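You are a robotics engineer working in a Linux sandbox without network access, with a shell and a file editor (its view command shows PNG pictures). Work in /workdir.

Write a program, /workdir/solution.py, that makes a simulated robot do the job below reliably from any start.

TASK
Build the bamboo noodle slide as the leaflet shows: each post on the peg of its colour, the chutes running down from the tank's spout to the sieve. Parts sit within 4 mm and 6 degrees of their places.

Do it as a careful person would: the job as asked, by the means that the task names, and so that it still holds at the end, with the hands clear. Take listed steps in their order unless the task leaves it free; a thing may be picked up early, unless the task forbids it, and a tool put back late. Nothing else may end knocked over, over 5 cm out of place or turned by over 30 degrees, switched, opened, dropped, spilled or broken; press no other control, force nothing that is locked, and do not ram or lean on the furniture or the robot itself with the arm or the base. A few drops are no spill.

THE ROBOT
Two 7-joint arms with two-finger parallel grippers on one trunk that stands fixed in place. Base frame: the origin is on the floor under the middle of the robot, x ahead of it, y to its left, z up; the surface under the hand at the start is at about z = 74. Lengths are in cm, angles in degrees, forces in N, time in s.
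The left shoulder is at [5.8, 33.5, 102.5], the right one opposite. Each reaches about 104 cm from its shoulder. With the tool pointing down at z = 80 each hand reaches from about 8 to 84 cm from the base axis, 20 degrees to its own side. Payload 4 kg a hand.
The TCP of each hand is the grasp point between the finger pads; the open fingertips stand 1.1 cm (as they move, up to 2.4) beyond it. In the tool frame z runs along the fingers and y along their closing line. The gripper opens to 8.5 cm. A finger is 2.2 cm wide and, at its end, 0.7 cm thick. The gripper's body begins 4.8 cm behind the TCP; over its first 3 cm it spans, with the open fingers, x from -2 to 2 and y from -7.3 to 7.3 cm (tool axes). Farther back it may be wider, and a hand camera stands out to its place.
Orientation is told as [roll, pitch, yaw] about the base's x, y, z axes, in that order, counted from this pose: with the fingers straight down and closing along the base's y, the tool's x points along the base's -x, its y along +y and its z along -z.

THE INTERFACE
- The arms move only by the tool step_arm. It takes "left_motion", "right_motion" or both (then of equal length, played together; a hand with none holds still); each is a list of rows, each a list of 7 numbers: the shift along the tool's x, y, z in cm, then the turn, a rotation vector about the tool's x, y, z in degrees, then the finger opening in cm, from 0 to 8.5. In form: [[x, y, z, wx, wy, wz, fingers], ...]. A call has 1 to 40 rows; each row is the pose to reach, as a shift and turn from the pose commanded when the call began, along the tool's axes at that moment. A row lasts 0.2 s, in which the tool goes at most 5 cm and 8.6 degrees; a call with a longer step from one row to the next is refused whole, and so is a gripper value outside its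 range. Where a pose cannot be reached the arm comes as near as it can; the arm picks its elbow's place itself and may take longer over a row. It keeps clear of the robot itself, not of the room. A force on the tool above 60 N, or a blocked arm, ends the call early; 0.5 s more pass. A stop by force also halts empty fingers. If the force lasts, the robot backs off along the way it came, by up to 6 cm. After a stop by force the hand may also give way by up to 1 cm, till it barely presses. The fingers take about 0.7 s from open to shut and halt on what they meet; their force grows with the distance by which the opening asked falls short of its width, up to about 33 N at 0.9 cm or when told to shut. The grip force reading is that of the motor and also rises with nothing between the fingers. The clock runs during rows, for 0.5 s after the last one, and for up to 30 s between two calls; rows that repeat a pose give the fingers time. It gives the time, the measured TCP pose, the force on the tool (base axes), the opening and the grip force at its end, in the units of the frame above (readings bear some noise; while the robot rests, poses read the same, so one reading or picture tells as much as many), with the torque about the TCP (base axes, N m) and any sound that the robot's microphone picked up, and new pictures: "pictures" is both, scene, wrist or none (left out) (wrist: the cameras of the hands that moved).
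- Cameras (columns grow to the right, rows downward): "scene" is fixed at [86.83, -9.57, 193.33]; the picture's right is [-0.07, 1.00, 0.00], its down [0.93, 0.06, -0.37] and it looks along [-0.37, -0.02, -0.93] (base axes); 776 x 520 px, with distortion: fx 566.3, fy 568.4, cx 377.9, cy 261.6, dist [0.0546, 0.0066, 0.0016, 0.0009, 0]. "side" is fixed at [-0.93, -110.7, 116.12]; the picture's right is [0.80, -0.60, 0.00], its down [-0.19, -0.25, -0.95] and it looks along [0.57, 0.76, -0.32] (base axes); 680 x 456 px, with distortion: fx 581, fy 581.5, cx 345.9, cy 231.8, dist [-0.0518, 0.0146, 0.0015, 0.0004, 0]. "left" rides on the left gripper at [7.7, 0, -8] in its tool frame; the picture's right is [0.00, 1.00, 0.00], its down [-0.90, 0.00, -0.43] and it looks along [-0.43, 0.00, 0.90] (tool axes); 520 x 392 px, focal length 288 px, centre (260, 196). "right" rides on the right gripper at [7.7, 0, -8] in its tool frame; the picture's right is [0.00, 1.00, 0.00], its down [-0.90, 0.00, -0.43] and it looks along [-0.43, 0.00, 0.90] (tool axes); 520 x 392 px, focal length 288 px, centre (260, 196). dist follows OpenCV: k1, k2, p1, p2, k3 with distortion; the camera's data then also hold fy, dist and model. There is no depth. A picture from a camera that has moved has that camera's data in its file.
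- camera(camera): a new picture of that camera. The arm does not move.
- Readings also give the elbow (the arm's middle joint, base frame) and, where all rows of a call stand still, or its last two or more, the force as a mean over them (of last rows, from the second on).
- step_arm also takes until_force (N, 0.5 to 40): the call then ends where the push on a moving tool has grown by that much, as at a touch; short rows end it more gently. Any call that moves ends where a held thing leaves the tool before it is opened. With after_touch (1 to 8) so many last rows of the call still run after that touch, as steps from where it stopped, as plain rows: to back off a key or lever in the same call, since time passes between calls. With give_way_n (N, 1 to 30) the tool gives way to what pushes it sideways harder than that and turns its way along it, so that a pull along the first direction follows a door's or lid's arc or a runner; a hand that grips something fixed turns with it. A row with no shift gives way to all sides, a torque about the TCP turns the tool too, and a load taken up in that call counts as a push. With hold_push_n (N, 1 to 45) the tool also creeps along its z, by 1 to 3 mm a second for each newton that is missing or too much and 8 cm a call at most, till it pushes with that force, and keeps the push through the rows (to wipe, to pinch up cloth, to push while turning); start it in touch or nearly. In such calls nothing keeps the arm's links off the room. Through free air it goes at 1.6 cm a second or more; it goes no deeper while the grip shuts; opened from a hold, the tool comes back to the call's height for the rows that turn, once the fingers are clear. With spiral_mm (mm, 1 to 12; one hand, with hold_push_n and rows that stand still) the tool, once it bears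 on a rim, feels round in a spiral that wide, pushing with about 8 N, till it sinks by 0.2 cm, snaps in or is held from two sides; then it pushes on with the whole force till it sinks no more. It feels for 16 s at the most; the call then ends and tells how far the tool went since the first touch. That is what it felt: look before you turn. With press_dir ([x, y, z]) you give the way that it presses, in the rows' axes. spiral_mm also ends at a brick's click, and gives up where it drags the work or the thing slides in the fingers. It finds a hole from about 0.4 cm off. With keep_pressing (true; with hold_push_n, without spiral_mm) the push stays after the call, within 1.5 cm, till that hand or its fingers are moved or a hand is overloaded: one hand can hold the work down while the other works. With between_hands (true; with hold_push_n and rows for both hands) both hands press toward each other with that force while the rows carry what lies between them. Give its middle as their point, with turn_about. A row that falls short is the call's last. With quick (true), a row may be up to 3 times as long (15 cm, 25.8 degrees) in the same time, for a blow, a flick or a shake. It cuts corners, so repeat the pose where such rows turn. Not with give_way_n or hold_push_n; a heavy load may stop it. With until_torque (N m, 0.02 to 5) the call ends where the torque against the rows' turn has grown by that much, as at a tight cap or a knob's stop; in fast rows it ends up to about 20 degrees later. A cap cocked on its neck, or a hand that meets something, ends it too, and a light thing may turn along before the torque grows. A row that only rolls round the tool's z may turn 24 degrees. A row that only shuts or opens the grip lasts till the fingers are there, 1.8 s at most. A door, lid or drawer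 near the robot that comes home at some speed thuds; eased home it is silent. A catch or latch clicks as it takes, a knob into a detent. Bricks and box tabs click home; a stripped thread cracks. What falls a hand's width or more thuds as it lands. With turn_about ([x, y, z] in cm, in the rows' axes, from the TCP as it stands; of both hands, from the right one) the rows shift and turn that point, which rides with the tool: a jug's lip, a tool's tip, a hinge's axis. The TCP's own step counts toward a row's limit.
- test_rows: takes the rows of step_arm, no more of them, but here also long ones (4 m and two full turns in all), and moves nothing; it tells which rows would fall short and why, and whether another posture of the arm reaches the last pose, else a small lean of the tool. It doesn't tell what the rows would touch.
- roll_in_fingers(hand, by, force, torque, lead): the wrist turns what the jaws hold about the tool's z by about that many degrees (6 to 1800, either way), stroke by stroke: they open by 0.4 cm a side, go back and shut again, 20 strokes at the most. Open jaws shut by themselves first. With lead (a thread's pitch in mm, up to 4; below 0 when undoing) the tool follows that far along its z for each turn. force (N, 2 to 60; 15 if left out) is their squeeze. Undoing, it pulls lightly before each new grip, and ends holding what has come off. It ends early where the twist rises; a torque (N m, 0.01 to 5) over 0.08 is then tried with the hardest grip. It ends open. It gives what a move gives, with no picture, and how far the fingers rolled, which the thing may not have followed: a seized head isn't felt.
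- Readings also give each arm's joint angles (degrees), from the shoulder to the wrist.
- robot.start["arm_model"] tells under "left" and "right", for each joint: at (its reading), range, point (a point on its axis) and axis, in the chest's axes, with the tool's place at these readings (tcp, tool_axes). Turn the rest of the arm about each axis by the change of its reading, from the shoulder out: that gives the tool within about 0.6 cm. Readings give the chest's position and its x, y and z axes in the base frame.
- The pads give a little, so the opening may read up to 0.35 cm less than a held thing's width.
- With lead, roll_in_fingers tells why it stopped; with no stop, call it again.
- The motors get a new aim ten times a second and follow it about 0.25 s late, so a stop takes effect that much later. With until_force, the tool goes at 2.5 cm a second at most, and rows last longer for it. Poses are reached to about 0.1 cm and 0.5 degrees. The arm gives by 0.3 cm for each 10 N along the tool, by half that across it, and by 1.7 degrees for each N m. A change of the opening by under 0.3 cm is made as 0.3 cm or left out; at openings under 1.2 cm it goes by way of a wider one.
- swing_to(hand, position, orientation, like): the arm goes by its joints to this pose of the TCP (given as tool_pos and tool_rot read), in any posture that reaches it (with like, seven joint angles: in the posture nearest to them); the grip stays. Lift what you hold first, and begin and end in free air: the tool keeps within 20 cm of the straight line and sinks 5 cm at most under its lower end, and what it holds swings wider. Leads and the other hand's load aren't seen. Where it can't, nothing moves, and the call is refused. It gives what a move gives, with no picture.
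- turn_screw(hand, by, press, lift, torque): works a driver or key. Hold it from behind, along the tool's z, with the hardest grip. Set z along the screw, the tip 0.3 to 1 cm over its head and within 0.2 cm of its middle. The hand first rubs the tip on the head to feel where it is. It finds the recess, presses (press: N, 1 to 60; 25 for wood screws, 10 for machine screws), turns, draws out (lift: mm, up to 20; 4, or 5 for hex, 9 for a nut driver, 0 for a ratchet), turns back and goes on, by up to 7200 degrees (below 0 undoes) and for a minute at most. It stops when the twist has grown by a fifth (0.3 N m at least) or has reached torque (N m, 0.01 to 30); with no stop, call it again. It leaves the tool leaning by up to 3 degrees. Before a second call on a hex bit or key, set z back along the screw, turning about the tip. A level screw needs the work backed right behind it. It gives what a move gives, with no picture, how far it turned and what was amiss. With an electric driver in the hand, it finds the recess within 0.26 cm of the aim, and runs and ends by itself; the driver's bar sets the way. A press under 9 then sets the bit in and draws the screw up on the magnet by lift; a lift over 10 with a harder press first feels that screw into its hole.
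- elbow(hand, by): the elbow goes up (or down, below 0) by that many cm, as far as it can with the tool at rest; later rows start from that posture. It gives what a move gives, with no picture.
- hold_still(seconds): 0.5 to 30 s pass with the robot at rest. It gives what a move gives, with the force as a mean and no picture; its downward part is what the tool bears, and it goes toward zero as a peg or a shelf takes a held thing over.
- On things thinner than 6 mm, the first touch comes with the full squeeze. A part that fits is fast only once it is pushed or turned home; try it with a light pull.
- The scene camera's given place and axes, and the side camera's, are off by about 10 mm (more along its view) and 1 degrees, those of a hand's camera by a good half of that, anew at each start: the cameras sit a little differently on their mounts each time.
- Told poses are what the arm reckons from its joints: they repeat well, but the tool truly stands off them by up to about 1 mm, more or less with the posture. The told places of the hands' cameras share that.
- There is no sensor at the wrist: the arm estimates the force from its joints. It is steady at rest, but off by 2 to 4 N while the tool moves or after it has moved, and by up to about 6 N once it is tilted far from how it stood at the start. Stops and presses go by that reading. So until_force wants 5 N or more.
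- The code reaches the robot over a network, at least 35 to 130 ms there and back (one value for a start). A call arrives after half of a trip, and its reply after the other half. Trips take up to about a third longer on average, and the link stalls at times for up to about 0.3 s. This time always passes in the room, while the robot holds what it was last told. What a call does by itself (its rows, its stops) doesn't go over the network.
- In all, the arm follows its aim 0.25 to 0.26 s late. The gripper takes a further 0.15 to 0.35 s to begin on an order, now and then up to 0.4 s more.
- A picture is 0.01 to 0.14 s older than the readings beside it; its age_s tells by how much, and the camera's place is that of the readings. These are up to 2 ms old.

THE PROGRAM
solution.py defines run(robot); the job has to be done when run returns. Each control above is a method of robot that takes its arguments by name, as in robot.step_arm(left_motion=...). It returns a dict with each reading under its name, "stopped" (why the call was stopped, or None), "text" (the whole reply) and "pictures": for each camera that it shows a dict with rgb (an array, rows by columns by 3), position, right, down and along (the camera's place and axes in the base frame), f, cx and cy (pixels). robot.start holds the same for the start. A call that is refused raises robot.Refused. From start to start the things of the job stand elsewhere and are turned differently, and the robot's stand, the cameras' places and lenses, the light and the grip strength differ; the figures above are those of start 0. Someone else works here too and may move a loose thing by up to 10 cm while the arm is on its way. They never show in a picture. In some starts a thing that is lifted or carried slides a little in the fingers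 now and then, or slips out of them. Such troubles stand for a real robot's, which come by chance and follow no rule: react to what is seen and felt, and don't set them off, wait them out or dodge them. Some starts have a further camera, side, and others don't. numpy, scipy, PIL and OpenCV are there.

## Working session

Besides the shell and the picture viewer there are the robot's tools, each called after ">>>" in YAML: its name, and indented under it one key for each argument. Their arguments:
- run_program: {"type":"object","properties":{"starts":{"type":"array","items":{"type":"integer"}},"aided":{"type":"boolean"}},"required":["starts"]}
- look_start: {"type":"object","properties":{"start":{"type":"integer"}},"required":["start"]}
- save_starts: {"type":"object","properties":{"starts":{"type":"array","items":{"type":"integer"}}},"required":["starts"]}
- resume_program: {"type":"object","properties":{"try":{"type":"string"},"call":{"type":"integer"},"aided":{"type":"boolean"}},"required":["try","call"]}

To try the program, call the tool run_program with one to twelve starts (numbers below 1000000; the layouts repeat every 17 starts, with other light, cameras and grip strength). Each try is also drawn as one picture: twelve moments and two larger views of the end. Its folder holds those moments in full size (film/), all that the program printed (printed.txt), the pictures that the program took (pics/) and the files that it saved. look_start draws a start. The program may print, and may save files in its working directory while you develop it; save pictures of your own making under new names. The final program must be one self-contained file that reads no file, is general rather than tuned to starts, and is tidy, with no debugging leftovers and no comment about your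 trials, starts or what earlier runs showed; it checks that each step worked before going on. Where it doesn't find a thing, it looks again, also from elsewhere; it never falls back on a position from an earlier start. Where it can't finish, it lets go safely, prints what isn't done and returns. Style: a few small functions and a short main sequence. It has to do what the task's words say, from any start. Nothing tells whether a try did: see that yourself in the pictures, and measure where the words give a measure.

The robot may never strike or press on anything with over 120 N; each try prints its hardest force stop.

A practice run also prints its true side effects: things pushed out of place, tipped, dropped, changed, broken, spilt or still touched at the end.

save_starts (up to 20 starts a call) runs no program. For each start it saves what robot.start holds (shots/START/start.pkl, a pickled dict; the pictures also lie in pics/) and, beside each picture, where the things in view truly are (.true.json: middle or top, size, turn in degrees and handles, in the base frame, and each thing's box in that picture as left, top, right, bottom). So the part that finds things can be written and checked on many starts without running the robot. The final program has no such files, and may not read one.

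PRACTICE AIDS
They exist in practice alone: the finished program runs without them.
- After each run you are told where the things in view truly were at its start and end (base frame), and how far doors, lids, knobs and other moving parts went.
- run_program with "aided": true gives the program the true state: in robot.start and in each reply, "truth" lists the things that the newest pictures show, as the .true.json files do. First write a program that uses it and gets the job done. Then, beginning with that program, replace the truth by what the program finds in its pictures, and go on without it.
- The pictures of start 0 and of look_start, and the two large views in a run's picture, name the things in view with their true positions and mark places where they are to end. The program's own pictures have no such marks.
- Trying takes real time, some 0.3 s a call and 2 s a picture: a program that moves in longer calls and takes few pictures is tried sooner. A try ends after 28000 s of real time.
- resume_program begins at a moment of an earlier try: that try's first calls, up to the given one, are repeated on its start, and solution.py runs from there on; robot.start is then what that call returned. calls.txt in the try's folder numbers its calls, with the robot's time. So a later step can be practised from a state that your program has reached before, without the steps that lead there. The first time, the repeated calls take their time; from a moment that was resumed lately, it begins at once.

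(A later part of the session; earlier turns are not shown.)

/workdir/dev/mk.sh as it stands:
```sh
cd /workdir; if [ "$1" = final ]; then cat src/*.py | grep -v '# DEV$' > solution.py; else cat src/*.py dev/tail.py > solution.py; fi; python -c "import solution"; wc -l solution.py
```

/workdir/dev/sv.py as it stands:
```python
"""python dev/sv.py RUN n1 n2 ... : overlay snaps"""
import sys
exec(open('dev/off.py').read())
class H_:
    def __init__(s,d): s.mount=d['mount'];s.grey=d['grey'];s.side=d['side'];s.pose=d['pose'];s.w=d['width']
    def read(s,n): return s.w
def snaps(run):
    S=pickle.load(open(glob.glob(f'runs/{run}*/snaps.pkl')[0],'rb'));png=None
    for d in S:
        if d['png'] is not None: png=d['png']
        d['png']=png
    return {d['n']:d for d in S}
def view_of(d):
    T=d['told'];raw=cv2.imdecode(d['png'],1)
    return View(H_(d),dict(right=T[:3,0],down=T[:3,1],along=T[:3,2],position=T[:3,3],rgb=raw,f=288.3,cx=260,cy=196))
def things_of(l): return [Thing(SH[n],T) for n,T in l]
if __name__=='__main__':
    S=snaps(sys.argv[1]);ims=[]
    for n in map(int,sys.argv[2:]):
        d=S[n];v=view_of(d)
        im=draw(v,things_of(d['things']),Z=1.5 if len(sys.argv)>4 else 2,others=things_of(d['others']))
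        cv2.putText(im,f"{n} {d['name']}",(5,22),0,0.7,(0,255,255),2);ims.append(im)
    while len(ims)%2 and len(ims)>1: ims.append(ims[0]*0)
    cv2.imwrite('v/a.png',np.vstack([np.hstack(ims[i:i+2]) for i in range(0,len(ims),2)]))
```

View /workdir/runs/040_start74/film/07_735s.png

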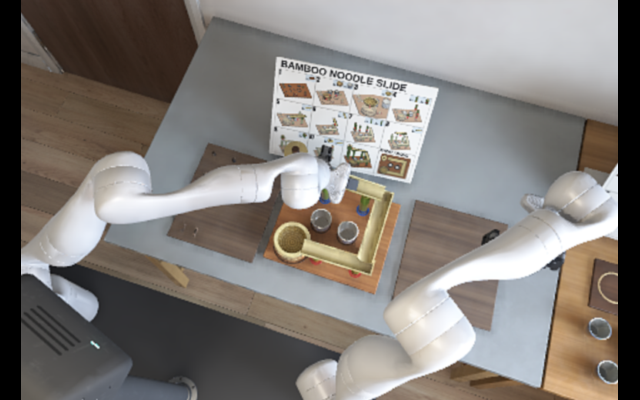

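```bash
cd /workdir && for n in 297 298 300 302 303 304; do grep "^$n " runs/040_start74/replies.txt | sed 's/| left_joint.*right_joint angles[^|]*|/|/' | cut -c1-600; done; cat src/d_arm.py; grep -h " slide #" runs/038*/log.txt runs/040*/log.txt | cut -c1-150
```

```text
297 step_arm {'left_motion': (11, [3.82, -5.41, 4.69, 0.14, -0.02, 0.16, 0.0])} time_s: 731.6 | left_tool_pos: [53.96, -20.44, 95.61] | left_tool_rot: [-29.8, 0.6, 88.9] | left_contact_force: [1.4, -0.8, -0.5] | left_torque: [0.11, 0.02, 0.26] | left_gripper_width: 1.15 | left_grip_force: 36.0 | right_elbow: [16.38, -43.6, 141.79] | left joints allow a turn about the tool's z of: [160.0, -230.0] | chest position: [0.01, -0.01, 102.47] | chest axes: [[1.0, 0.0, 0.0], [0.0, 1.0, 0.0], [0.0, 0.0, 1.0]]
298 step_arm {'left_motion': (12, [-2.78, -0.08, -0.22, 0.14, -0.02, 0.16, 0.0]), 'until_force': 6} time_s: 734.5 | left_tool_pos: [54.03, -17.67, 95.86] | left_tool_rot: [-29.8, 0.6, 89.0] | left_contact_force: [0.9, -2.0, 1.4] | left_torque: [0.21, 0.02, 0.25] | left_gripper_width: 1.15 | left_grip_force: 35.8 | right_elbow: [16.38, -43.6, 141.79] | left joints allow a turn about the tool's z of: [170.0, -240.0] | chest position: [0.01, -0.01, 102.47] | chest axes: [[1.0, 0.0, 0.0], [0.0, 1.0, 0.0], [0.0, 0.0, 1.0]]
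300 step_arm {'left_motion': (4, [-0.51, 0.12, 0.1, 0.14, 0.03, 0.25, 0.0]), 'until_force': 6} time_s: 736.1 | left_tool_pos: [53.93, -17.21, 95.78] | left_tool_rot: [-29.9, 0.6, 88.4] | left_contact_force: [1.3, -2.6, 1.3] | left_torque: [0.23, 0.01, 0.23] | left_gripper_width: 1.15 | left_grip_force: 35.6 | right_elbow: [16.38, -43.6, 141.79] | left joints allow a turn about the tool's z of: [170.0, -240.0] | chest position: [0.01, -0.01, 102.47] | chest axes: [[1.0, 0.0, 0.0], [0.0, 1.0, 0.0], [0.0, 0.0, 1.0]]
302 step_arm {'left_motion': (4, [0.45, -0.02, 0.1, 0.04, -0.26, -0.27, 0.0])} time_s: 737.6 | left_tool_pos: [53.98, -17.58, 95.67] | left_tool_rot: [-29.9, 0.5, 88.9] | left_contact_force: [1.0, -1.6, 0.4] | left_torque: [0.27, -0.04, 0.17] | left_gripper_width: 1.15 | left_grip_force: 36.1 | right_elbow: [16.38, -43.6, 141.79] | left joints allow a turn about the tool's z of: [170.0, -240.0] | chest position: [0.01, -0.01, 102.47] | chest axes: [[1.0, 0.0, 0.0], [0.0, 1.0, 0.0], [0.0, 0.0, 1.0]]
303 step_arm {'left_motion': (1, [0.0, 0.0, 0.0, -0.0, -0.0, -0.0, 2.1])} time_s: 738.7 | left_tool_pos: [53.98, -17.58, 95.64] | left_tool_rot: [-29.9, 0.5, 88.9] | left_contact_force: [1.0, -1.4, -0.2] | left_mean force: [0.97, -1.46, -0.02] | left_torque: [0.25, -0.03, 0.17] | left_gripper_width: 2.04 | left_grip_force: 0.0 | right_elbow: [16.38, -43.6, 141.79] | left joints allow a turn about the tool's z of: [170.0, -240.0] | chest position: [0.01, -0.01, 102.47] | chest axes: [[1.0, 0.0, 0.0], [0.0, 1.0, 0.0], [0.0, 0.0, 1.0]]
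304 step_arm {'left_motion': (6, [0.0, 0.0, -4.5, -0.0, -0.0, 0.0, 2.1])} time_s: 740.5 | left_tool_pos: [51.72, -17.61, 99.61] | left_tool_rot: [-29.9, 0.6, 88.9] | left_contact_force: [1.8, -1.1, -0.8] | left_torque: [0.03, 0.05, 0.21] | left_gripper_width: 2.04 | left_grip_force: 0.0 | right_elbow: [16.38, -43.6, 141.79] | left joints allow a turn about the tool's z of: [170.0, -240.0] | chest position: [0.01, -0.01, 102.47] | chest axes: [[1.0, 0.0, 0.0], [0.0, 1.0, 0.0], [0.0, 0.0, 1.0]]


# ---------------------------------------------------------------- arms

SIDES = {"left": 1, "right": -1}
UPPER_ARM, FOREARM, WRIST_TO_TCP = 42.08, 31.44, 30.95
JOINT_LIMITS = np.array([175, 126, 175, 145, 175, 117, 175])
JOINT_SIGNS = {"left": np.array([-1, 1, 1, 1, 1, 1, 1]), "right": np.array([1, 1, -1, 1, -1, 1, -1])}
WIDE_OPEN = 8.5


class Trouble(Exception):
    """A step did not go as it should."""


def shoulder(side):
    return np.array([6, 33.5 * SIDES[side], 102.5])


def posture(side, poses):
    """For tool poses: the joint angles with the elbow up, the reach to spare, and the elbow's and wrist's places."""
    wrist = poses[:, :3, 3] - WRIST_TO_TCP * poses[:, :3, 2] - shoulder(side)
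    span, n = norm(wrist, axis=1, keepdims=True), unit(wrist)
    along = np.minimum((UPPER_ARM ** 2 - FOREARM ** 2 + span ** 2) / (2 * span), UPPER_ARM - 0.01)
    elbow = along * n + np.sqrt(UPPER_ARM ** 2 - along ** 2) * unit(UP - n * n[:, 2:])
    u, f, hinge = unit(elbow), unit(wrist - elbow), unit(np.cross(UP, n))
    N = np.stack([np.cross(hinge, f), hinge, f], 1) @ poses[:, :3, :3]
    joints = [np.arctan2(n[:, 1], n[:, 0]), np.arcsin((np.cross(UP, u) * hinge).sum(1).clip(-1, 1)), 0 * n[:, 0],
              np.arccos((u * f).sum(1).clip(-1, 1)), np.arctan2(N[:, 1, 2], N[:, 0, 2]),
              np.arccos(N[:, 2, 2].clip(-1, 1)), np.arctan2(-N[:, 2, 1], N[:, 2, 0])]
    return (np.degrees(joints).T * JOINT_SIGNS[side], UPPER_ARM + FOREARM - span[:, 0],
            elbow + shoulder(side), wrist + shoulder(side))


def slack(side, poses):
    """How far tool poses keep from the arm's limits, a straight wrist and the robot's body, roughly in degrees."""
    joints, spare, _, wrist = posture(side, np.reshape(poses, (-1, 4, 4)))
    to_limits = ((JOINT_LIMITS - np.abs(joints)) * (1, 1, 1, 1, 0.4, 1, 0.5)).min(1)
    to_body = np.hypot(wrist[:, 0] - 6, np.maximum(wrist[:, 1] * SIDES[side], 0)) - 15
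    least = np.min([to_limits, 6 * spare, 2 * (joints[:, 5] - 12), 4 * to_body], axis=0)
    return least.reshape(np.shape(poses)[:-2])


def course_of(side, T, roll=None):
    """A tool pose as place, lean and yaw; the yaw is counted on past a full turn as the last joint's roll is."""
    lean = unit(np.cross(-UP, T[:3, 2])) * angle(-UP, T[:3, 2])
    yaw = heading(-(turn(*-lean) @ T)[:3, 0])
    joints, _, _, wrist = posture(side, T[None])
    rough = heading(wrist[0] - shoulder(side)) + 180 - SIDES[side] * (joints[0, 6] if roll is None else roll)
    return np.r_[T[:3, 3], lean[:2], yaw + 360 * np.round((rough - yaw) / 360)]


def poses_of(courses):
    flat = np.reshape(courses, (-1, 6))
    turns = (Rotation.from_rotvec(flat[:, 3:] * (1, 1, 0), degrees=True)
             * Rotation.from_rotvec(flat[:, 3:] * (0, 0, 1), degrees=True))
    poses = np.tile(SAME, (len(flat), 1, 1))
    poses[:, :3, :3], poses[:, :3, 3] = turns.as_matrix(), flat[:, :3]
    return (poses @ FINGERS_DOWN).reshape(*np.shape(courses)[:-1], 4, 4)


def paced(courses, pace):
    """The poses of rows that follow courses at so many cm a row at the most, easing in and out."""
    gaps = np.diff(courses, axis=0)
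    rows = np.r_[0, np.cumsum(np.maximum(norm(gaps[:, :3], axis=1) / pace, norm(gaps[:, 3:], axis=1) / 8) + 1e-6)]
    count = int(np.ceil(rows[-1])) + 2 if rows[-1] > 0.5 else 1
    speed = np.minimum(np.minimum(np.arange(count), np.arange(count)[::-1]) + 1, 3)
    at = rows[-1] * np.cumsum(speed) / speed.sum()
    return poses_of(np.transpose([np.interp(at, rows, column) for column in np.transpose(courses)]))


class Hand:
    """One arm: its last reading, its camera's true mounting and what it holds (in the tool's frame)."""

    def __init__(self, robot, side):
        self.robot, self.side, self.reading, self.opening = robot, side, robot.start, WIDE_OPEN
        self.mount, self.grey, self.load, self.grip = SAME, np.ones(3), None, None

    def read(self, name):
        return self.reading[f"{self.side}_{name}"]

    @property
    def pose(self):
        turned = Rotation.from_euler("xyz", self.read("tool_rot"), degrees=True).as_matrix()
        return frame(turned, self.read("tool_pos")) @ FINGERS_DOWN

    @property
    def course(self):
        return course_of(self.side, self.pose, self.read("joint angles")[6])

    @property
    def carried(self):
        return Thing(self.load.shape, self.pose @ self.load.T)

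    @property
    def holds(self):
        return max(self.grip.width - 0.6, 0.1) < self.read("gripper_width") < self.grip.width + 0.45

    @property
    def twisted(self):
        """Whether the shoulder has rolled over into a posture that leaves little room to move."""
        return abs(self.read("joint angles")[2]) > 80

    def play(self, poses, openings=None, **options):
        """Runs through the poses; tells why the arm stopped early, if it did."""
        openings = np.full(len(poses), self.opening) if openings is None else openings
        for first in range(0, len(poses), 40):
            steps = inv(self.pose) @ poses[first:first + 40]
            rows = [[*step[:3, 3].tolist(), *turn_of(step).tolist(), float(opening)]
                    for step, opening in zip(steps, openings[first:])]
            self.reading = self.robot.step_arm(**{f"{self.side}_motion": rows}, **options)
            self.opening = rows[-1][-1]
            if self.reading["stopped"]:
                return self.reading["stopped"]
        return None

    def go(self, T, pace=2.0, **options):
        """Goes straight to a pose nearby."""
        start, end = self.course, course_of(self.side, T)
        end[5] += 360 * np.round((start[5] - end[5]) / 360)
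        return self.play(paced([start, end], pace), **options)

    def set_fingers(self, opening):
        self.play([self.pose], [opening])

    def raise_elbow(self):
        """Brings the elbow back up if it has swung aside."""
        if norm(posture(self.side, self.pose[None])[2][0] - self.read("elbow")) > 11:
            self.reading = self.robot.elbow(hand=self.side, by=30)

    def untwist(self):
        """Swings the arm into its usual posture; the tool needs free air around it."""
        usual = posture(self.side, self.pose[None])[0][0]
        self.reading = self.robot.swing_to(hand=self.side, position=list(self.read("tool_pos")),
                                           orientation=list(self.read("tool_rot")), like=usual.tolist())

    def look(self):
        return View(self, self.robot.camera(camera=self.side)["pictures"][self.side])
[291 759s] slide #90 0.1 1.55 [ 0.5  0.6 -1.3] [-0.    0.1   0.11  0.09  0.18 -0.04] spout [ 54.97 -16.59  94.12] yaw -0.7 tilt 90.1 
[303 786s] slide #88 0.1 1.05 [ 0.5 -2.7  1.1] [ 0.08 -0.    0.14 -0.18 -0.09 -0.01] spout [51.54 -2.35 94.15] yaw -1.6 tilt 89.8 
[305 788s] slide #89 0.6 1.4 [ 0.2 -2.6  1.4] [-0.02  0.65  0.07 -0.17 -0.19 -0.03] spout [51.44 -1.7  94.09] yaw -1.6 tilt 89.8 
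[277 702s] slide #98 0.1 1.3 [1.7 0.1 0.5] [-0.06  0.11  0.12  0.03 -0.16  0.04] spout [ 55.41 -17.4   94.14] yaw 9.2 tilt 90.0 
[276 724s] slide #87 0.1 1.2 [-2.3 -0.2 -1.7] [ 0.08  0.07  0.02  0.1   0.28 -0.26] spout [ 55.22 -17.33  94.04] yaw 0.3 tilt 89.9 
[278 726s] slide #88 0.6 1.2 [-1.8 -0.7 -1.4] [-0.05  0.58  0.01  0.21 -0.2   0.18] spout [ 55.08 -16.8   94.05] yaw 0.8 tilt 89.8 
[260 661s] slide #86 0.1 0.85 [ 2.4  0.4 -0.8] [-0.07 -0.    0.12 -0.15  0.13  0.1 ] spout [ 37.08 -17.4   94.14] yaw -130.1 tilt 89.9 
[262 663s] slide #87 0.6 1.35 [ 1.3  0.9 -0.1] [-0.63  0.04  0.01 -0.05 -0.07 -0.13] spout [ 36.53 -17.35  94.03] yaw -34.7 tilt 90.1 
[270 661s] slide #88 0.1 1.45 [ 0.3  0.2 -1.8] [ 0.    0.08  0.1  -0.08  0.2   0.03] spout [ 55.37 -17.23  94.11] yaw -0.5 tilt 89.9 
[297 754s] slide #93 0.1 1.2 [ 1.  -0.6  0. ] [-0.08  0.    0.11 -0.11 -0.02 -0.23] spout [ 38.61 -14.48  94.13] yaw -80.9 tilt 90.0 
[299 755s] slide #94 0.6 1.55 [ 0.4 -0.2  0.2] [-0.59  0.    0.02 -0.11 -0.02  0.27] spout [ 38.1  -14.49  94.04] yaw -80.4 tilt 90.0 
[264 653s] slide #86 0.1 0.8 [0.9 2.9 2.6] [ 0.03  0.13  0.2  -0.13 -0.04 -0.01] spout [60.23 -7.14 94.21] yaw -0.8 tilt 90.1 
[266 654s] slide #87 0.6 1.25 [0.3 1.4 2.6] [-0.01  0.57  0.01 -0.13 -0.04 -0.01] spout [60.19 -6.7  94.02] yaw -0.8 tilt 90.1 
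[273 683s] slide #87 0.1 1.1 [-0.3  1.5  0.4] [-0.02  0.13  0.17 -0.   -0.21 -0.19] spout [ 60.31 -21.58  94.19] yaw -0.7 tilt 90.0 
[275 685s] slide #88 0.6 1.5 [ 0.9 -0.3  1.1] [-0.03  0.53  0.04 -0.3   0.19  0.2 ] spout [ 60.28 -21.19  94.05] yaw -121.4 tilt 89.7 
[260 651s] slide #86 0.1 1.4 [-0.7  0.3 -0.1] [ 0.07  0.18  0.12 -0.    0.2   0.15] spout [ 60.98 -22.15  94.13] yaw -0.5 tilt 90.0 
[271 658s] slide #90 0.1 0.9 [ 2.4 -1.3  0.9] [ 0.05  0.11  0.11 -0.04 -0.03 -0.07] spout [ 55.78 -18.27  94.13] yaw -49.5 tilt 90.0 
[273 659s] slide #91 0.6 1.4 [ 1.1 -1.9  2.3] [-0.01  0.64 -0.01 -0.04 -0.03 -0.07] spout [ 55.72 -17.74  94.01] yaw -49.5 tilt 90.0 
[308 786s] slide #95 0.1 1.4 [-1.6  0.5 -1.1] [-0.01  0.11  0.13 -0.18 -0.12 -0.15] spout [ 56.85 -12.68  94.15] yaw -56.8 tilt 89.8 
[302 782s] slide #94 0.1 1.25 [-0.4 -1.8 -0.2] [-0.01  0.11  0.09  0.4   0.   -0.  ] spout [ 58.78 -18.    94.12] yaw 90.7 tilt 89.6 
[304 783s] slide #95 0.6 1.3 [-0.6 -1.5  1.1] [-0.01  0.55  0.11 -0.1  -0.1  -0.13] spout [ 58.79 -17.58  94.12] yaw -44.2 tilt 90.1 
[303 732s] slide #92 0.1 1.3 [-0.4 -0.1 -0.2] [ 0.05  0.1   0.15 -0.26 -0.11  0.09] spout [50.16 -1.7  94.16] yaw -67.5 tilt 89.7 
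[268 634s] slide #87 0.1 1.3 [-0.9  0.7 -0.5] [0.04 0.11 0.08 0.04 0.01 0.08] spout [ 57.52 -16.83  94.1 ] yaw 106.6 tilt 90.0 
[271 668s] slide #87 0.1 1.3 [-0.9  0.5 -0.8] [-0.04  0.1   0.17  0.13 -0.16 -0.36] spout [51.35 -2.16 94.19] yaw 39.1 tilt 89.9 
[285 676s] slide #94 0.1 1.3 [-1.9  0.1 -1.5] [ 0.02  0.11  0.19  0.12 -0.19  0.09] spout [ 57.58 -16.32  94.21] yaw -0.3 tilt 90.1 
[293 722s] slide #90 0.1 0.2 [ 2.1 -4.6  1.7] [-0.02 -0.07  0.31  0.07 -0.26 -0.18] spout [ 54.96 -16.6   94.33] yaw -1.1 tilt 90.1 
[299 734s] slide #94 0.1 0.65 [ 0.9 -2.   1.4] [ 0.05  0.09  0.15 -0.09  0.14  0.23] spout [ 55.06 -16.41  94.17] yaw -0.7 tilt 89.9 
[301 736s] slide #95 0.6 1.25 [ 1.3 -2.6  1.3] [-0.05  0.55  0.07 -0.09  0.04 -0.37] spout [ 54.98 -15.97  94.09] yaw -1.3 tilt 89.9 
[268 666s] slide #86 0.1 0.75 [ 2.2 -1.4  1.1] [ 0.    0.17  0.11 -0.16 -0.21  0.06] spout [51.24 -2.29 94.13] yaw -2.8 tilt 89.8 
[270 668s] slide #87 0.6 1.25 [ 1.4 -1.4 -1. ] [ 0.    0.53  0.13 -0.01  0.3   0.07] spout [51.22 -1.92 94.14] yaw -2.5 tilt 90.0 
[266 666s] slide #86 0.1 1.15 [ 0.3 -0.8  0.1] [ 0.03  0.06  0.14 -0.06  0.08 -0.12] spout [ 55.53 -17.43  94.16] yaw -139.9 tilt 90.1 
[268 668s] slide #87 0.6 1.5 [ 0.4 -1.6  1.9] [ 0.    0.6  -0.01  0.04 -0.02 -0.12] spout [ 55.5  -16.88  94.01] yaw 60.2 tilt 90.0 
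[272 667s] slide #87 0.1 1.3 [ 2.9 -1.7  0. ] [-0.02  0.18  0.13 -0.02 -0.37 -0.07] spout [ 55.37 -17.36  94.17] yaw 0.5 tilt 90.0 
[266 630s] slide #86 0.1 1.1 [ 3.  -1.   1.4] [-0.08 -0.04  0.07  0.32 -0.09  0.15] spout [ 37.07 -17.58  94.09] yaw 74.8 tilt 90.1 
[268 631s] slide #87 0.6 1.45 [ 2.1 -0.1  0.9] [-0.53 -0.03  0.05 -0.27  0.1  -0.  ] spout [ 36.62 -17.59  94.07] yaw -110.2 tilt 89.9 
[264 631s] slide #86 0.1 1.35 [ 2.9 -0.5 -1.8] [ 0.03  0.14  0.15 -0.06 -0.02  0.18] spout [ 55.45 -16.98  94.17] yaw 0.8 tilt 89.9 
[268 660s] slide #86 0.1 1.05 [1.3 0.  1. ] [-0.07  0.06  0.16  0.05  0.03 -0.16] spout [ 38.67 -14.41  94.19] yaw 120.4 tilt 90.0 
[270 662s] slide #87 0.6 1.45 [1.7 0.  1.9] [-0.56 -0.11  0.01  0.05  0.03  0.34] spout [ 38.18 -14.6   94.04] yaw 120.9 tilt 90.0 
```

```bash
cd /workdir && cat src/g_look.py src/e_bench.py
```

```text
# ---------------------------------------------------------------- moving about and looking

SURVEY = {"right": [(48, -5, -90), (62, -25, -90), (40, -42, -90), (55, -54, -90), (42, -74, 90), (62, -52, 90),
                    (44, -34, 90)],
          "left": [(62, 24, 90), (42, 12, 90), (55, -5, 90), (44, 4, -90), (60, 20, -90), (42, 36, -90)]}
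CAMERA = np.array([7.7, 0, -8])
CAMERA_SLANT = 25.6


def sits_at(thing, goal, aside=0.4):
    """Whether a thing is within the task's tolerance of a pose, and no farther aside of it than so much."""
    off, shape, away = inv(goal) @ thing.T, thing.shape, thing.centre - moved(goal, thing.shape.centre)
    turned = min(angle((off @ spin)[:3, 2], UP) for spin in shape.spins) if shape.is_round else norm(turn_of(off))
    return norm(away) < 0.4 and norm(away[:2]) < aside and turned < 6


class Bench:
    """The hands, and what is known to stand where; lost things keep the pose in which they were last seen."""

    def __init__(self, robot):
        self.hands = [Hand(robot, side) for side in SURVEY]
        self.base, self.area, self.surveyed = None, WORK_AREA, False
        self.setbacks, self.random = 0, np.random.default_rng(0)
        self.fixtures, self.loose, self.lost, self.built = [], [], [], {}

    def things(self, *without):
        everything = (self.base, *self.fixtures, *self.built.values(), *self.loose)
        return [thing for thing in everything if thing not in without]

    def room(self, *without):
        """What to keep clear of; after setbacks a gripper may come closer."""
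        return Room(self.things(*without) + self.lost, margin=0.2 if self.setbacks < 2 else 0.08)

    def missing(self):
        held = [hand.load for hand in self.hands if hand.load]
        return list((Counter(KIT) - Counter(thing.shape for thing in self.things() + held)).elements())

    def whims(self, size):
        """Random costs that vary the choice of grip after setbacks."""
        return self.random.uniform(0, 1.5 * self.setbacks, size)

    def to_do(self):
        return [index for index in range(len(STEPS)) if index not in self.built]

    def on_base(self, thing):
        return ground(thing.centre[None], [self.base], 0)[0] > TABLE_TOP

    def carries(self, thing):
        return any(self.built.get(k) is thing for index in self.built for k, _ in STEPS[index].anchors)

    def vacancies(self, shape):
        """The places, by their steps, that are ready to take a shape."""
        return {index: self.goal(STEPS[index]) for index in self.to_do()
                if STEPS[index].shape is shape and all(k in self.built for k, _ in STEPS[index].anchors)}

    def seat(self, index, thing):
        """Notes a thing as built, level and at the height of its place."""
        goal = self.goal(STEPS[index])
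        self.built[index] = Thing(thing.shape, shift(*(thing.centre - moved(goal, thing.shape.centre))[:2]) @ goal)

    def add(self, thing):
        """Notes a thing as built if it sits in a vacant place of its kind, and else as loose."""
        for index, goal in self.vacancies(thing.shape).items():
            if sits_at(thing, goal):
                return self.seat(index, thing)
        self.loose.append(settled(thing, self.things()))

    def remove(self, thing):
        self.loose = [other for other in self.loose if other is not thing]
        self.built = {index: other for index, other in self.built.items() if other is not thing}

    def lose(self, thing):
        self.remove(thing)
        self.lost.append(thing)

    def move_base(self, change):
        for thing in (self.base, *self.built.values()):
            thing.T = change @ thing.T

    def way(self, step):
        return self.base.T[:3, :3] @ step.way

    def exit_of(self, thing):
        """The direction in which a thing leaves where it is: up, unless it sticks in a place entered otherwise."""
        ways = [self.way(step) for step in STEPS if step.shape is thing.shape
                and norm(thing.centre - moved(self.base.T @ step.T, step.shape.centre)) < 2]
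        return -ways[0] if ways else UP

    def goal(self, step):
        """Where a step's part belongs, given where the parts that carry it really stand."""
        goal = self.base.T @ step.T
        if not step.anchors:
            return goal
        meant = np.array([moved(self.base.T @ STEPS[k].T, point) for k, point in step.anchors])
        found = np.array([moved(self.built[k].T, point) for k, point in step.anchors])
        yaw = heading(found[-1] - found[0]) - heading(meant[-1] - meant[0])
        offset = step.share * (found - meant).mean(0)[:2]
        return nudged(goal, np.r_[offset, 0, 0, 0, yaw], moved(inv(goal), meant.mean(0)))


def viewpoint(place, yaw, off):
    """The tool pose that has the camera at a place, looking so many degrees off straight down."""
    return shift(*place) @ turn(z=yaw) @ turn(y=CAMERA_SLANT - off) @ FINGERS_DOWN @ shift(*-CAMERA)


def travel(bench, hand, goal, opening=WIDE_OPEN):
    """Goes to a pose, clear of everything known, and sets an empty hand's opening on the way."""
    opening = hand.opening if hand.load else opening
    legs = route(hand, goal, bench.room(), opening, bench.area[0, 0]) if bench.base else high_route(hand, goal)
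    up, *onward = (paced(leg, pace) for leg, pace in zip(legs, (2.5, 3, 2.5) if hand.load else (3.5, 4.6, 3)))
    stop = hand.play(np.vstack([up, *onward]), [hand.opening] * len(up) + [opening] * sum(map(len, onward)))
    note("travel", hand.side, goal[:3, 3], stop, gap(hand.pose, goal), hand.read("joint angles"))  # DEV
    if stop or norm(hand.pose[:3, 3] - goal[:3, 3]) > 0.8:
        raise Trouble(f"the {hand.side} hand was stopped on its way")
    hand.raise_elbow()


def park(bench, hand):
    """Takes a hand out of the way, high at its own side."""
    goal = poses_of([42, 62 * SIDES[hand.side], CRUISE, 0, 0, 180])
    if norm(hand.pose[:3, 3] - goal[:3, 3]) > 2:
        travel(bench, hand, goal)
    if hand.twisted and not hand.load:
        hand.untwist()
        note("untwist", hand.read("joint angles"), gap(goal, hand.pose))  # DEV


def make_way(bench, hand):
    """Readies a hand for work: the other one is parked, and so is this one if its arm is twisted."""
    for other in sorted(bench.hands, key=lambda other: other is hand):
        if other is not hand or hand.twisted:
            park(bench, other)


def sweep(bench, scatter=0):
    """Views of the whole table, from places scattered by so much."""
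    views = []
    for hand in bench.hands:
        make_way(bench, hand)
        for x, y, yaw in SURVEY[hand.side]:
            aside = shift(*bench.random.uniform(-scatter, scatter, 2))
            travel(bench, hand, aside @ viewpoint((x, y, CRUISE + 9), yaw, 12))
            views.append(hand.look())
    return views


def vantage_points(hand, target, room, height):
    """The poses from which a hand's camera can look down on a point from a height above it."""
    poses = np.array([viewpoint(target + height * (UP - np.tan(np.radians(off)) * turn(z=yaw)[:3, 0]), yaw, off)
                      for off in (22, 38) for yaw in range(0, 360, 20)])
    poses = poses[slack(hand.side, poses) > 12]
    return [T for T in poses if min(room.gaps(hand.side, T, gripper_boxes(0, WIDE_OPEN))) > 2.5]


def look_around(bench, target, count, hands, height=29):
    """Views of a point from sides far apart, by whichever of the hands has most choice."""
    def novelty(T):
        return min([angle(T[:3, 0], other[:3, 0]) for other in chosen], default=0) + 40 * bench.random.random()

    choices = {hand: vantage_points(hand, target, bench.room(), height) for hand in hands}
    hand, chosen, views = max(hands, key=lambda hand: len(choices[hand])), [], []
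    for _ in choices[hand][:count]:
        chosen.append(max(choices[hand], key=novelty))
    make_way(bench, hand)
    for T in sorted(chosen, key=lambda T: abs(course_of(hand.side, T)[5] - hand.course[5])):
        travel(bench, hand, T)
        views.append(hand.look())
    return views


def shows(views, thing, others):
    """Whether enough of a thing's edges lie open to the views to judge it by."""
    return edge_count([thing], [view for view in views if view.inside(view.project(thing.centre)[0])], others) > 40


def recheck(bench, views, things):
    """Counts those of the things as lost that the views should show but don't, from the top down."""
    for thing in sorted(things, key=lambda thing: -thing.centre[2]):
        others = bench.things(thing)
        if not bench.carries(thing) and shows(views, thing, others):
            match = refit(thing, views, others, (0.2, 0.2, 0.15, 2, 2, 2))[1]
            if match < GONE:
                note("gone", round(match, 2), desc(thing))  # DEV
                snap("gone", views[0], [thing], others)  # DEV
                bench.lose(thing)


def confirm(bench, index, views, aside=0.4):
    """Measures a built part; it is built no longer if it sits wrong, also when looked at from other sides."""
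    thing, others = bench.built[index], bench.things(bench.built[index])
    for again in (False, True):
        if again:
            views = views + look_around(bench, thing.centre, 3, [views[0].hand], height=26)
        change, match = track([thing], views, others, FLAT * (0.12, 0.12, 1, 1, 1, 1), (0.5, 0.5, 0.5, 4, 4, 3))
        seen = as_coloured(thing.after(change), views, others)
        snap("placed", views[-1], [seen], others, index, round(match, 2), gap(thing.T, seen.T), gap(bench.goal(STEPS[index]), seen.T)[:3])  # DEV
        if match > THERE and sits_at(seen, bench.goal(STEPS[index]), aside):
            return bench.seat(index, seen)
    bench.remove(thing)
    (bench.loose if match > THERE else bench.lost).append(seen)
    raise Trouble(f"the {thing.shape.name} does not sit in its place")


def find_missing(bench, views, area, least):
    for shape in bench.missing():
        hints = [thing for thing in bench.lost if thing.shape is shape]
        score, thing = search(shape, views, bench.things(), area, hints)
        note("search", round(score, 2), desc(thing), truth_near(thing))  # DEV
        if score > least:
            bench.add(thing)


def survey(bench, scatter):
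    """Finds the base, calibrates the cameras on it and finds everything else."""
    bench.base = None
    views = sweep(bench, scatter)
    for hand in bench.hands:
        hand.grey = grey_of([view.raw for view in views if view.hand is hand])
    bench.base = find_base(views)
    bench.fixtures = [find_leaflet(views, bench.base)]
    for hand in bench.hands[::-1]:
        views += look_around(bench, bench.base.centre, 2, [hand])
    bench.base = calibrate(bench.hands, views, bench.base)
    bench.fixtures = [find_leaflet(views, bench.base)]
    bench.area = Evidence(views, [bench.base], *WORK_AREA).table()
    bench.fixtures += find_trays(views, bench.things(), bench.area)
    note("base", desc(bench.base), bench.area.ravel(), *map(desc, bench.fixtures))  # DEV
    find_missing(bench, views, bench.area, LEAST)
    bench.surveyed = True


def follow_base(bench):
    """Finds the base again, with all that is built on it."""
    views = look_around(bench, bench.base.centre, 3, bench.hands)
    site = [bench.base, *bench.built.values()]
    guesses = [T @ end @ inv(bench.base.T) for end in (SAME, turn(z=180))
               for T in Evidence(views, [], *bench.area).candidates(BASE, 0, TABLE_TOP, 2)]
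    change, match = track(site, views, bench.things(*site), FLAT * 0.3, FLAT * 1.5, [SAME, *guesses])
    note("follow", round(match, 2), gap(bench.base.T, change @ bench.base.T))  # DEV
    if match > THERE:
        bench.move_base(change)
    recheck(bench, views, [*bench.loose, *bench.built.values()])


def overview(bench):
    return look_around(bench, bench.base.centre + 8 * UP, 4, bench.hands, height=32)


def find_on_slide(bench, views):
    """Looks for what is missing about its own place, and for the spout also in the chutes and the sieve."""
    for shape in bench.missing():
        hollows = [thing.T @ T for thing in bench.built.values() for T in HOLLOWS.get(thing.shape, ())]
        poses = [*bench.vacancies(shape).values(), *(hollows if shape is SPOUT else ())]
        guess = best_of([Guess(-1, None), *(judged(Thing(shape, T), views, bench.things()) for T in poses)])
        note("nooks", round(guess.score, 2), guess.thing and desc(guess.thing))  # DEV
        if guess.score > SURE:
            bench.add(right_way_round(guess, views, bench.things()).thing)


def look_for_missing(bench):
    """Looks for what is missing: near where it was last seen, then all over the table, then on the slide."""
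    if bench.base in bench.lost:
        bench.lost.remove(bench.base)
        follow_base(bench)
    if bench.lost:
        low, high = bench.area
        middle = np.clip(bench.lost[0].centre[:2], low + 3, high - 3)
        views = look_around(bench, np.r_[middle, TABLE_TOP + 2], 3, bench.hands)
        recheck(bench, views, [*bench.loose, *bench.built.values()])
        find_missing(bench, views, np.clip([middle - 20, middle + 20], low, high), SURE)
    if bench.missing():
        views = sweep(bench, scatter=4)
        recheck(bench, views, [*bench.loose, *bench.built.values()])
        find_missing(bench, views, bench.area, LEAST)
    if bench.missing() and bench.built:
        find_on_slide(bench, overview(bench))
    bench.lost = []


# ---------------------------------------------------------------- what stands where

WORK_AREA = np.array([(17, -94), (92, 58)])
LEAST, SURE = 0.17, 0.3  # scores of a search
GONE, THERE = 0.14, 0.25  # shares of matching edges
FLAT = np.array([1, 1, 1e-4, 1e-4, 1e-4, 1])
LANDMARKS = np.array([(*place, BASE_TOP) for place in [*sum(PEGS.values(), []), *CUP_RINGS, TUB_RING]])
KIT = {CHUTE: 3, TUB: 1, SIEVE: 1, TANK: 1, CUP: 2, **{post: 2 for post in POSTS.values()}, LID: 1, SPOUT: 1}
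Guess = namedtuple("Guess", "score thing")


def refit(thing, views, others, spread, axes=None):
    """A thing where the views show it, and how well its edges match there."""
    change, match = fit([thing], views, others, spread, axes)
    return thing.after(change), match


def edge_count(things, views, others):
    """How many of the things' edge points the views should show."""
    return sum(len(outline(view, things, others).points) for view in views)


def track(things, views, others, spread, wider, guesses=(SAME,), axes=None):
    """Fits things close to their poses, unless they match clearly better after a wider fit from a guessed motion."""
    def tried(guess, reach):
        change, match = fit([thing.after(guess) for thing in things], views, others, reach, axes)
        return change @ guess, match

    def support(pair):
        return pair[1] * edge_count([thing.after(pair[0]) for thing in things], views, others) ** 0.25

    near = tried(SAME, spread)
    far = tried(max((tried(guess, wider) for guess in guesses), key=support)[0], spread)
    return far if support(far) > 1.12 * support(near) + 0.06 else near


def sightings(T, views):
    """The base as each view that covers it would place it, starting from a pose, and how well it matches."""
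    fits = [(view, refit(Thing(BASE, T), [view], [], FLAT * (1.3, 1.3, 1, 1, 1, 2))[0]) for view in views
            if view.inside(view.project(moved(T, LANDMARKS))[0]).sum() >= 7]
    return [(view, *refit(base, [view], [], (0.2, 0.2, 0.5, 1, 1, 0.5))) for view, base in fits]


def find_base(views):
    guesses = [T @ end for T in Evidence(views, [], *WORK_AREA).candidates(BASE, 0, TABLE_TOP, 2)
               for end in (SAME, turn(z=180))]
    return Thing(BASE, max(guesses, key=lambda T: sum(match for *_, match in sightings(T, views))))


def calibrate(hands, views, rough):
    """Works out, from how the base shows in the views, where it is and how each camera sits on its hand."""
    def unpack(x):
        for hand, offset in zip(hands, x[3:].reshape(-1, 6)):
            hand.mount = shift(*offset[:3]) @ turn(*offset[3:])
        return shift(*x[:2]) @ rough.T @ turn(z=x[2])

    def misfit(x):
        marks = moved(unpack(x), LANDMARKS)
        errors = [(view.project(marks)[0] - spots)[view.inside(spots)].ravel() / 0.5 for view, spots in seen]
        return np.concatenate([*errors, x[3:] / 0.6])

    seen = [(view, view.project(moved(base.T, LANDMARKS))[0])
            for view, base, match in sightings(rough.T, views) if match > 0.25]
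    if any(sum(view.hand is hand for view, _ in seen) < 2 for hand in hands):
        raise Trouble("the base does not show well enough")
    return Thing(BASE, unpack(least_squares(misfit, np.zeros(3 + 6 * len(hands)), loss="soft_l1").x))


def find_leaflet(views, base):
    """The leaflet stands where the views agree on what is printed on its page."""
    def agreed(x, yaw):
        plane = shift(x, base.centre[1], TABLE_TOP) @ turn(z=yaw) @ PAGE @ turn(y=-90) @ shift(y=-40)
        shown = np.array([view.flattened(detail, plane, (40, 160)) for view, detail in zip(views, details)])
        return np.convolve(np.cbrt(shown.sum(0) ** 2 - (shown ** 2).sum(0)).sum(0), np.ones(84), "valid")

    greys = [np.log(view.rgb.mean(2) + 8) for view in views]
    details = [np.clip(cv2.GaussianBlur(g, (0, 0), 2) - cv2.GaussianBlur(g, (0, 0), 7), -0.1, 0.1) for g in greys]
    x, yaw = base.centre[0] + 24, 0
    for xs, yaws in ((np.arange(-12, 13), np.arange(-15, 16, 3)), (np.arange(-3, 4) / 4, np.arange(-2, 3))):
        x, yaw = max(itertools.product(x + xs, yaw + yaws), key=lambda guess: agreed(*guess).max())
    aside = CELL * agreed(x, yaw).argmax() - 19
    rough = Thing(LEAFLET, shift(x, base.centre[1], TABLE_TOP) @ turn(z=yaw) @ shift(y=aside))
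    return refit(rough, views, [base], FLAT * (0.3, 1.5, 1, 1, 1, 0.5))[0]


def ground(points, things, margin):
    """The height of the table, tray or base under each point, with these grown by a margin."""
    heights = np.full(len(points), TABLE_TOP)
    for thing in things:
        if thing.shape in (BASE, *TRAYS):
            half = thing.shape.solids[0].half
            on = (np.abs(moved(inv(thing.T), points)[:, :2]) < half[:2] + margin).all(1)
            heights[on] = TABLE_TOP + 2 * half[2]
    return heights


def judged(thing, views, others, spread=(0.7, 0.7, 0.5, 8, 8, 6)):
    """A guess fitted to the views and scored by its edges, its colours and how it rests on the ground."""
    thing, _ = refit(thing, views, others, spread)
    thing, match = refit(thing, views, others, (0.3, 0.3, 0.3, 5, 5, 3))
    sunk = np.max(ground(thing.skin, others, -0.3) - thing.skin[:, 2])
    score = match * colour_match(thing, views, others) * np.interp(sunk, (0.2, 1.5), (1, 0.5))
    return Guess(0 if overlaps(thing, others) else score, thing)


def settled(thing, others):
    """A thing put exactly on the ground, and exactly level, where it nearly is so."""
    T = thing.T
    for rest in thing.shape.rests:
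        up = T[:3, :3] @ rest[2, :3] if thing.shape is not SPOUT else unit(UP - T[:3, 2] * T[2, 2])
        if angle(up, UP) < 2.5:
            T = nudged(T, np.r_[0, 0, 0, unit(np.cross(up, UP)) * angle(up, UP)], thing.shape.centre)
    skin = moved(T, thing.shape.skin)
    sunk = np.max(ground(skin, others, -0.3) - skin[:, 2])
    return Thing(thing.shape, shift(z=sunk) @ T if abs(sunk) < 0.45 else T)


def overlaps(thing, others):
    near = [other.skin for other in others if norm(other.centre - thing.centre) < other.shape.radius + 2]
    return bool(near) and np.mean(cKDTree(np.vstack(near)).query(thing.skin)[0] < 0.25) > 0.3


def best_of(guesses):
    return max(guesses, key=lambda guess: guess.score)


def right_way_round(guess, views, others):
    """The guess or, if its score and colours are better, a lookalike of it."""
    for other in guess.thing.shape.lookalikes if guess.score > LEAST else ():
        rival = judged(Thing(guess.thing.shape, guess.thing.T @ other), views, others)
        if rival.score + colour_lead(rival.thing, guess.thing, views, others) / 2 > guess.score and rival.score > LEAST:
            guess = rival
    return guess


def as_coloured(thing, views, others):
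    """A thing, or a lookalike of it if the colours clearly speak for that."""
    rivals = [Thing(thing.shape, thing.T @ other) for other in thing.shape.lookalikes]
    leads = [colour_lead(rival, thing, views, others) for rival in rivals]
    return [thing, *rivals][np.argmax([0.3, *leads])]


def search(shape, views, known, area, hints=()):
    """The likeliest place of a shape besides the known things; odd rests are tried if the usual one fails."""
    evidence = Evidence(views, known, *area)
    best = best_of([Guess(-1, None), *(judged(hint, views, known) for hint in hints)])
    heights = (TRAY_TOP / 2, BASE_TOP) if hints else (TRAY_TOP / 2,)
    for rest in range(len(shape.rests)):
        for height in heights:
            guesses = evidence.candidates(shape, rest, TABLE_TOP + height, 4)
            best = best_of([best, *(judged(Thing(shape, T), views, known) for T in guesses)])
        if best.score > SURE:
            break
    return right_way_round(best, views, known)


def find_trays(views, known, area):
    """The trays on the two sides of the base, each turned so that its x points away from the robot."""
    middle, trays = known[0].centre[1], []
    for shape, half in zip(TRAYS, ([(area[0, 0], middle), area[1]], [area[0], (area[1, 0], middle)])):
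        guesses = [T @ turn(z=90 * round(-heading(T[:3, 0]) / 90))
                   for T in Evidence(views, known, *np.array(half)).candidates(shape, 0, TABLE_TOP, 5)]
        tray, match = max((refit(Thing(shape, T), views, known, FLAT * (1.5, 1.5, 1, 1, 1, 4)) for T in guesses),
                          key=lambda pair: pair[1])
        trays += [tray] if match > 0.25 else []
    return trays
```

```bash
cd /workdir && cat dev/res.py dev/tail.py dev/stage_roll.py; python dev/sv.py 040_start74 87 91
```

```text
"""python dev/res.py RUN STEP [LAST] : builds a solution.py that resumes at a step; prints the call number"""
import sys,pickle,glob,os,base64
os.system('sh dev/mk.sh')
d=pickle.load(open(glob.glob(f'runs/{sys.argv[1]}*/states.pkl')[0],'rb'))[int(sys.argv[2])]
open('solution.py','a').write(f"\nimport base64\nRESUME=(pickle.loads(base64.b64decode({base64.b64encode(pickle.dumps(d))!r})),{','.join(sys.argv[2:])})\n")
if os.path.exists('dev/extra.py'): open('solution.py','a').write(open('dev/extra.py').read())
print('call',d['call'])


import pickle, time, traceback, os
np.set_printoptions(precision=2, suppress=True, linewidth=250)
LOG = dict(f=None, n=0, t=0, calls=0, truth=None, snaps=[])
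SH = {x.name: x for x in [BASE, LEAFLET, *KIT, *TRAYS]}
def note(*a):
    if LOG['f'] is None: LOG['f'] = open('log.txt', 'w')
    a = [np.round(np.array(x, float), 2) if isinstance(x, (list, np.ndarray)) else x for x in a]
    print(f"[{LOG['calls']} {LOG['t']:.0f}s]", *[str(x).replace('\n', ' ') for x in a], file=LOG['f'], flush=True)
def desc(t):
    return f'{t.shape.name} {t.centre.round(2)} yaw {heading(t.T[:3,0]):.1f} tilt {angle(t.T[:3,2],UP):.1f}'
def gap(A, B):
    return np.r_[B[:3, 3] - A[:3, 3], turn_of(B @ inv(A))].round(2)
def truth_near(t):
    tr = LOG['truth']; tr = tr['things'] if isinstance(tr, dict) else tr
    if not tr: return ''
    b = min(tr, key=lambda x: norm(np.array(x['centre']) - t.centre))
    return f"true {b['centre']} {b['yaw']} {b['tilt']}" if norm(np.array(b['centre']) - t.centre) < 3 else ''
def snap(name, v, things, others, *a):
    LOG['n'] += 1
    note(name, f"#{LOG['n']}", *a, desc(things[0]), truth_near(things[0]))
    LOG['snaps'].append(dict(n=LOG['n'], name=name, png=cv2.imencode('.png', v.raw)[1] if not LOG['snaps'] or LOG.get('v') is not v else None, told=v.told, mount=v.hand.mount, grey=v.hand.grey,
        side=v.hand.side, pose=v.gripper.T, width=v.hand.read('gripper_width'), things=[(t.shape.name, t.T) for t in things], others=[(t.shape.name, t.T) for t in others], truth=LOG['truth']))
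    LOG['v'] = v
class Proxy:
    def __init__(s, r): s.r = r; s.start = r.start; s.Refused = r.Refused; s.f = open('replies.txt', 'w')
    def __getattr__(s, name):
        def call(**k):
            LOG['calls'] += 1
            o = getattr(s.r, name)(**k)
            LOG['t'] = o.get('time_s', LOG['t'])
            if name == 'camera': LOG['truth'] = o.get('truth')
            print(LOG['calls'], name, {a: (len(b), np.round(b[-1], 2).tolist()) if a.endswith('motion') else b for a, b in k.items()}, o['text'].replace('\n', ' | ')[:1500] if name != 'camera' else '', file=s.f, flush=True)
            if LOG['calls'] > MAXCALLS: raise SystemExit
            return o
        return call
MAXCALLS = 900
RESUME = None
def dump(t): return None if t is None else (t.shape.name, t.T)
def undump(d): return None if d is None else Thing(SH[d[0]], d[1])
real_survey = survey
STATES = {}
def checkpoint(bench, index):
    if RESUME and len(RESUME) > 2 and index > RESUME[2]: raise SystemExit
    if index in STATES: return
    STATES[index] = dict(call=LOG['calls'], base=dump(bench.base), area=bench.area, fixtures=list(map(dump, bench.fixtures)), loose=list(map(dump, bench.loose)),
        built={k: dump(t) for k, t in bench.built.items()}, hands=[(h.mount, h.grey, h.opening) for h in bench.hands])
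    pickle.dump(STATES, open('states.pkl', 'wb'))
    note('STEP', index)
def survey(bench, scatter):
    if not RESUME: return real_survey(bench, scatter)
    d = RESUME[0]; LOG['calls'] = d['call']
    bench.base, bench.area, bench.fixtures, bench.loose = undump(d['base']), d['area'], list(map(undump, d['fixtures'])), list(map(undump, d['loose']))
    bench.built = {k: undump(t) for k, t in d['built'].items()}; bench.surveyed = True
    for h, (h.mount, h.grey, h.opening) in ((h, x) for h, x in zip(bench.hands, d['hands'])): pass
real_run = run
def run(robot):
    t = time.process_time()
    try: real_run(Proxy(robot))
    except BaseException: note('CRASH', traceback.format_exc()); print(traceback.format_exc()[-600:])
    note('cpu', time.process_time() - t)
    pickle.dump(LOG['snaps'], open('snaps.pkl', 'wb'))

real_advance = advance
STAGED = []
def push_post(bench, post, ahead, far):
    RAKE = Grip(FINGERS_DOWN @ shift(z=-fingertips(1.3)), 1.3, 1.3, 0, False)
    room, plans = bench.room(post), [NO_PLAN]
    behind = frame(np.c_[np.cross(ahead, UP), ahead, UP], post.centre) @ shift(0, -1.5, 0.2)
    poses = np.array([behind @ shift(x) @ turn(x=-10) @ turn(y=tilt) @ shift(y=-RAKE.width / 2 - 0.7) @ turn(z=flip) @ RAKE.T for x in (0,) for tilt in (0, -25, 25) for flip in (0, 180)])
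    poses = np.array([behind @ turn(x=lean) @ shift(y=-RAKE.width / 2 - 0.7) @ turn(z=flip) @ RAKE.T for lean in (0, 10, 20) for flip in (0, 180)])
    for hand in bench.hands:
        cost, T = room.cheapest(hand.side, poses, strain(hand.side, poses) + np.arange(len(poses)) / 4, RAKE)
        plans += [] if T is None else [Plan(cost, hand, post, RAKE, T, shift(*far * ahead) @ T)]
    plan = min(plans, key=itemgetter(0))
    hand, stop = plan.hand, reach(bench, plan)
    hand.go(plan.place @ inv(plan.pick) @ hand.pose, 0.1, until_force=6)
    note('staged push', hand.reading['stopped'], gap(hand.pose, plan.place))
    hand.play([hand.pose] * 5)
    hand.go(shift(*-0.5 * ahead) @ hand.pose, 0.1)
    hand.go(shift(z=LIFT) @ hand.pose, 0.6)
    bench.lose(post)
def advance(bench):
    if not STAGED:
        STAGED.append(1)
        survey(bench, 0)
        post = next(t for t in bench.loose if t.shape is POSTS[BAND])
        spot, ahead, far = WHERE(bench)
        spot = spot @ post.shape.rests[1]
        plan = plan_move(bench.hands, post, spot, bench.room(post), np.zeros, False)
        note('stage', plan.cost, spot[:3, 3])
        pick(bench, plan); set_down(bench, plan.hand, spot)
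        push_post(bench, bench.loose[-1], ahead, far)
        note('STAGED')
        return
    return real_advance(bench)
```

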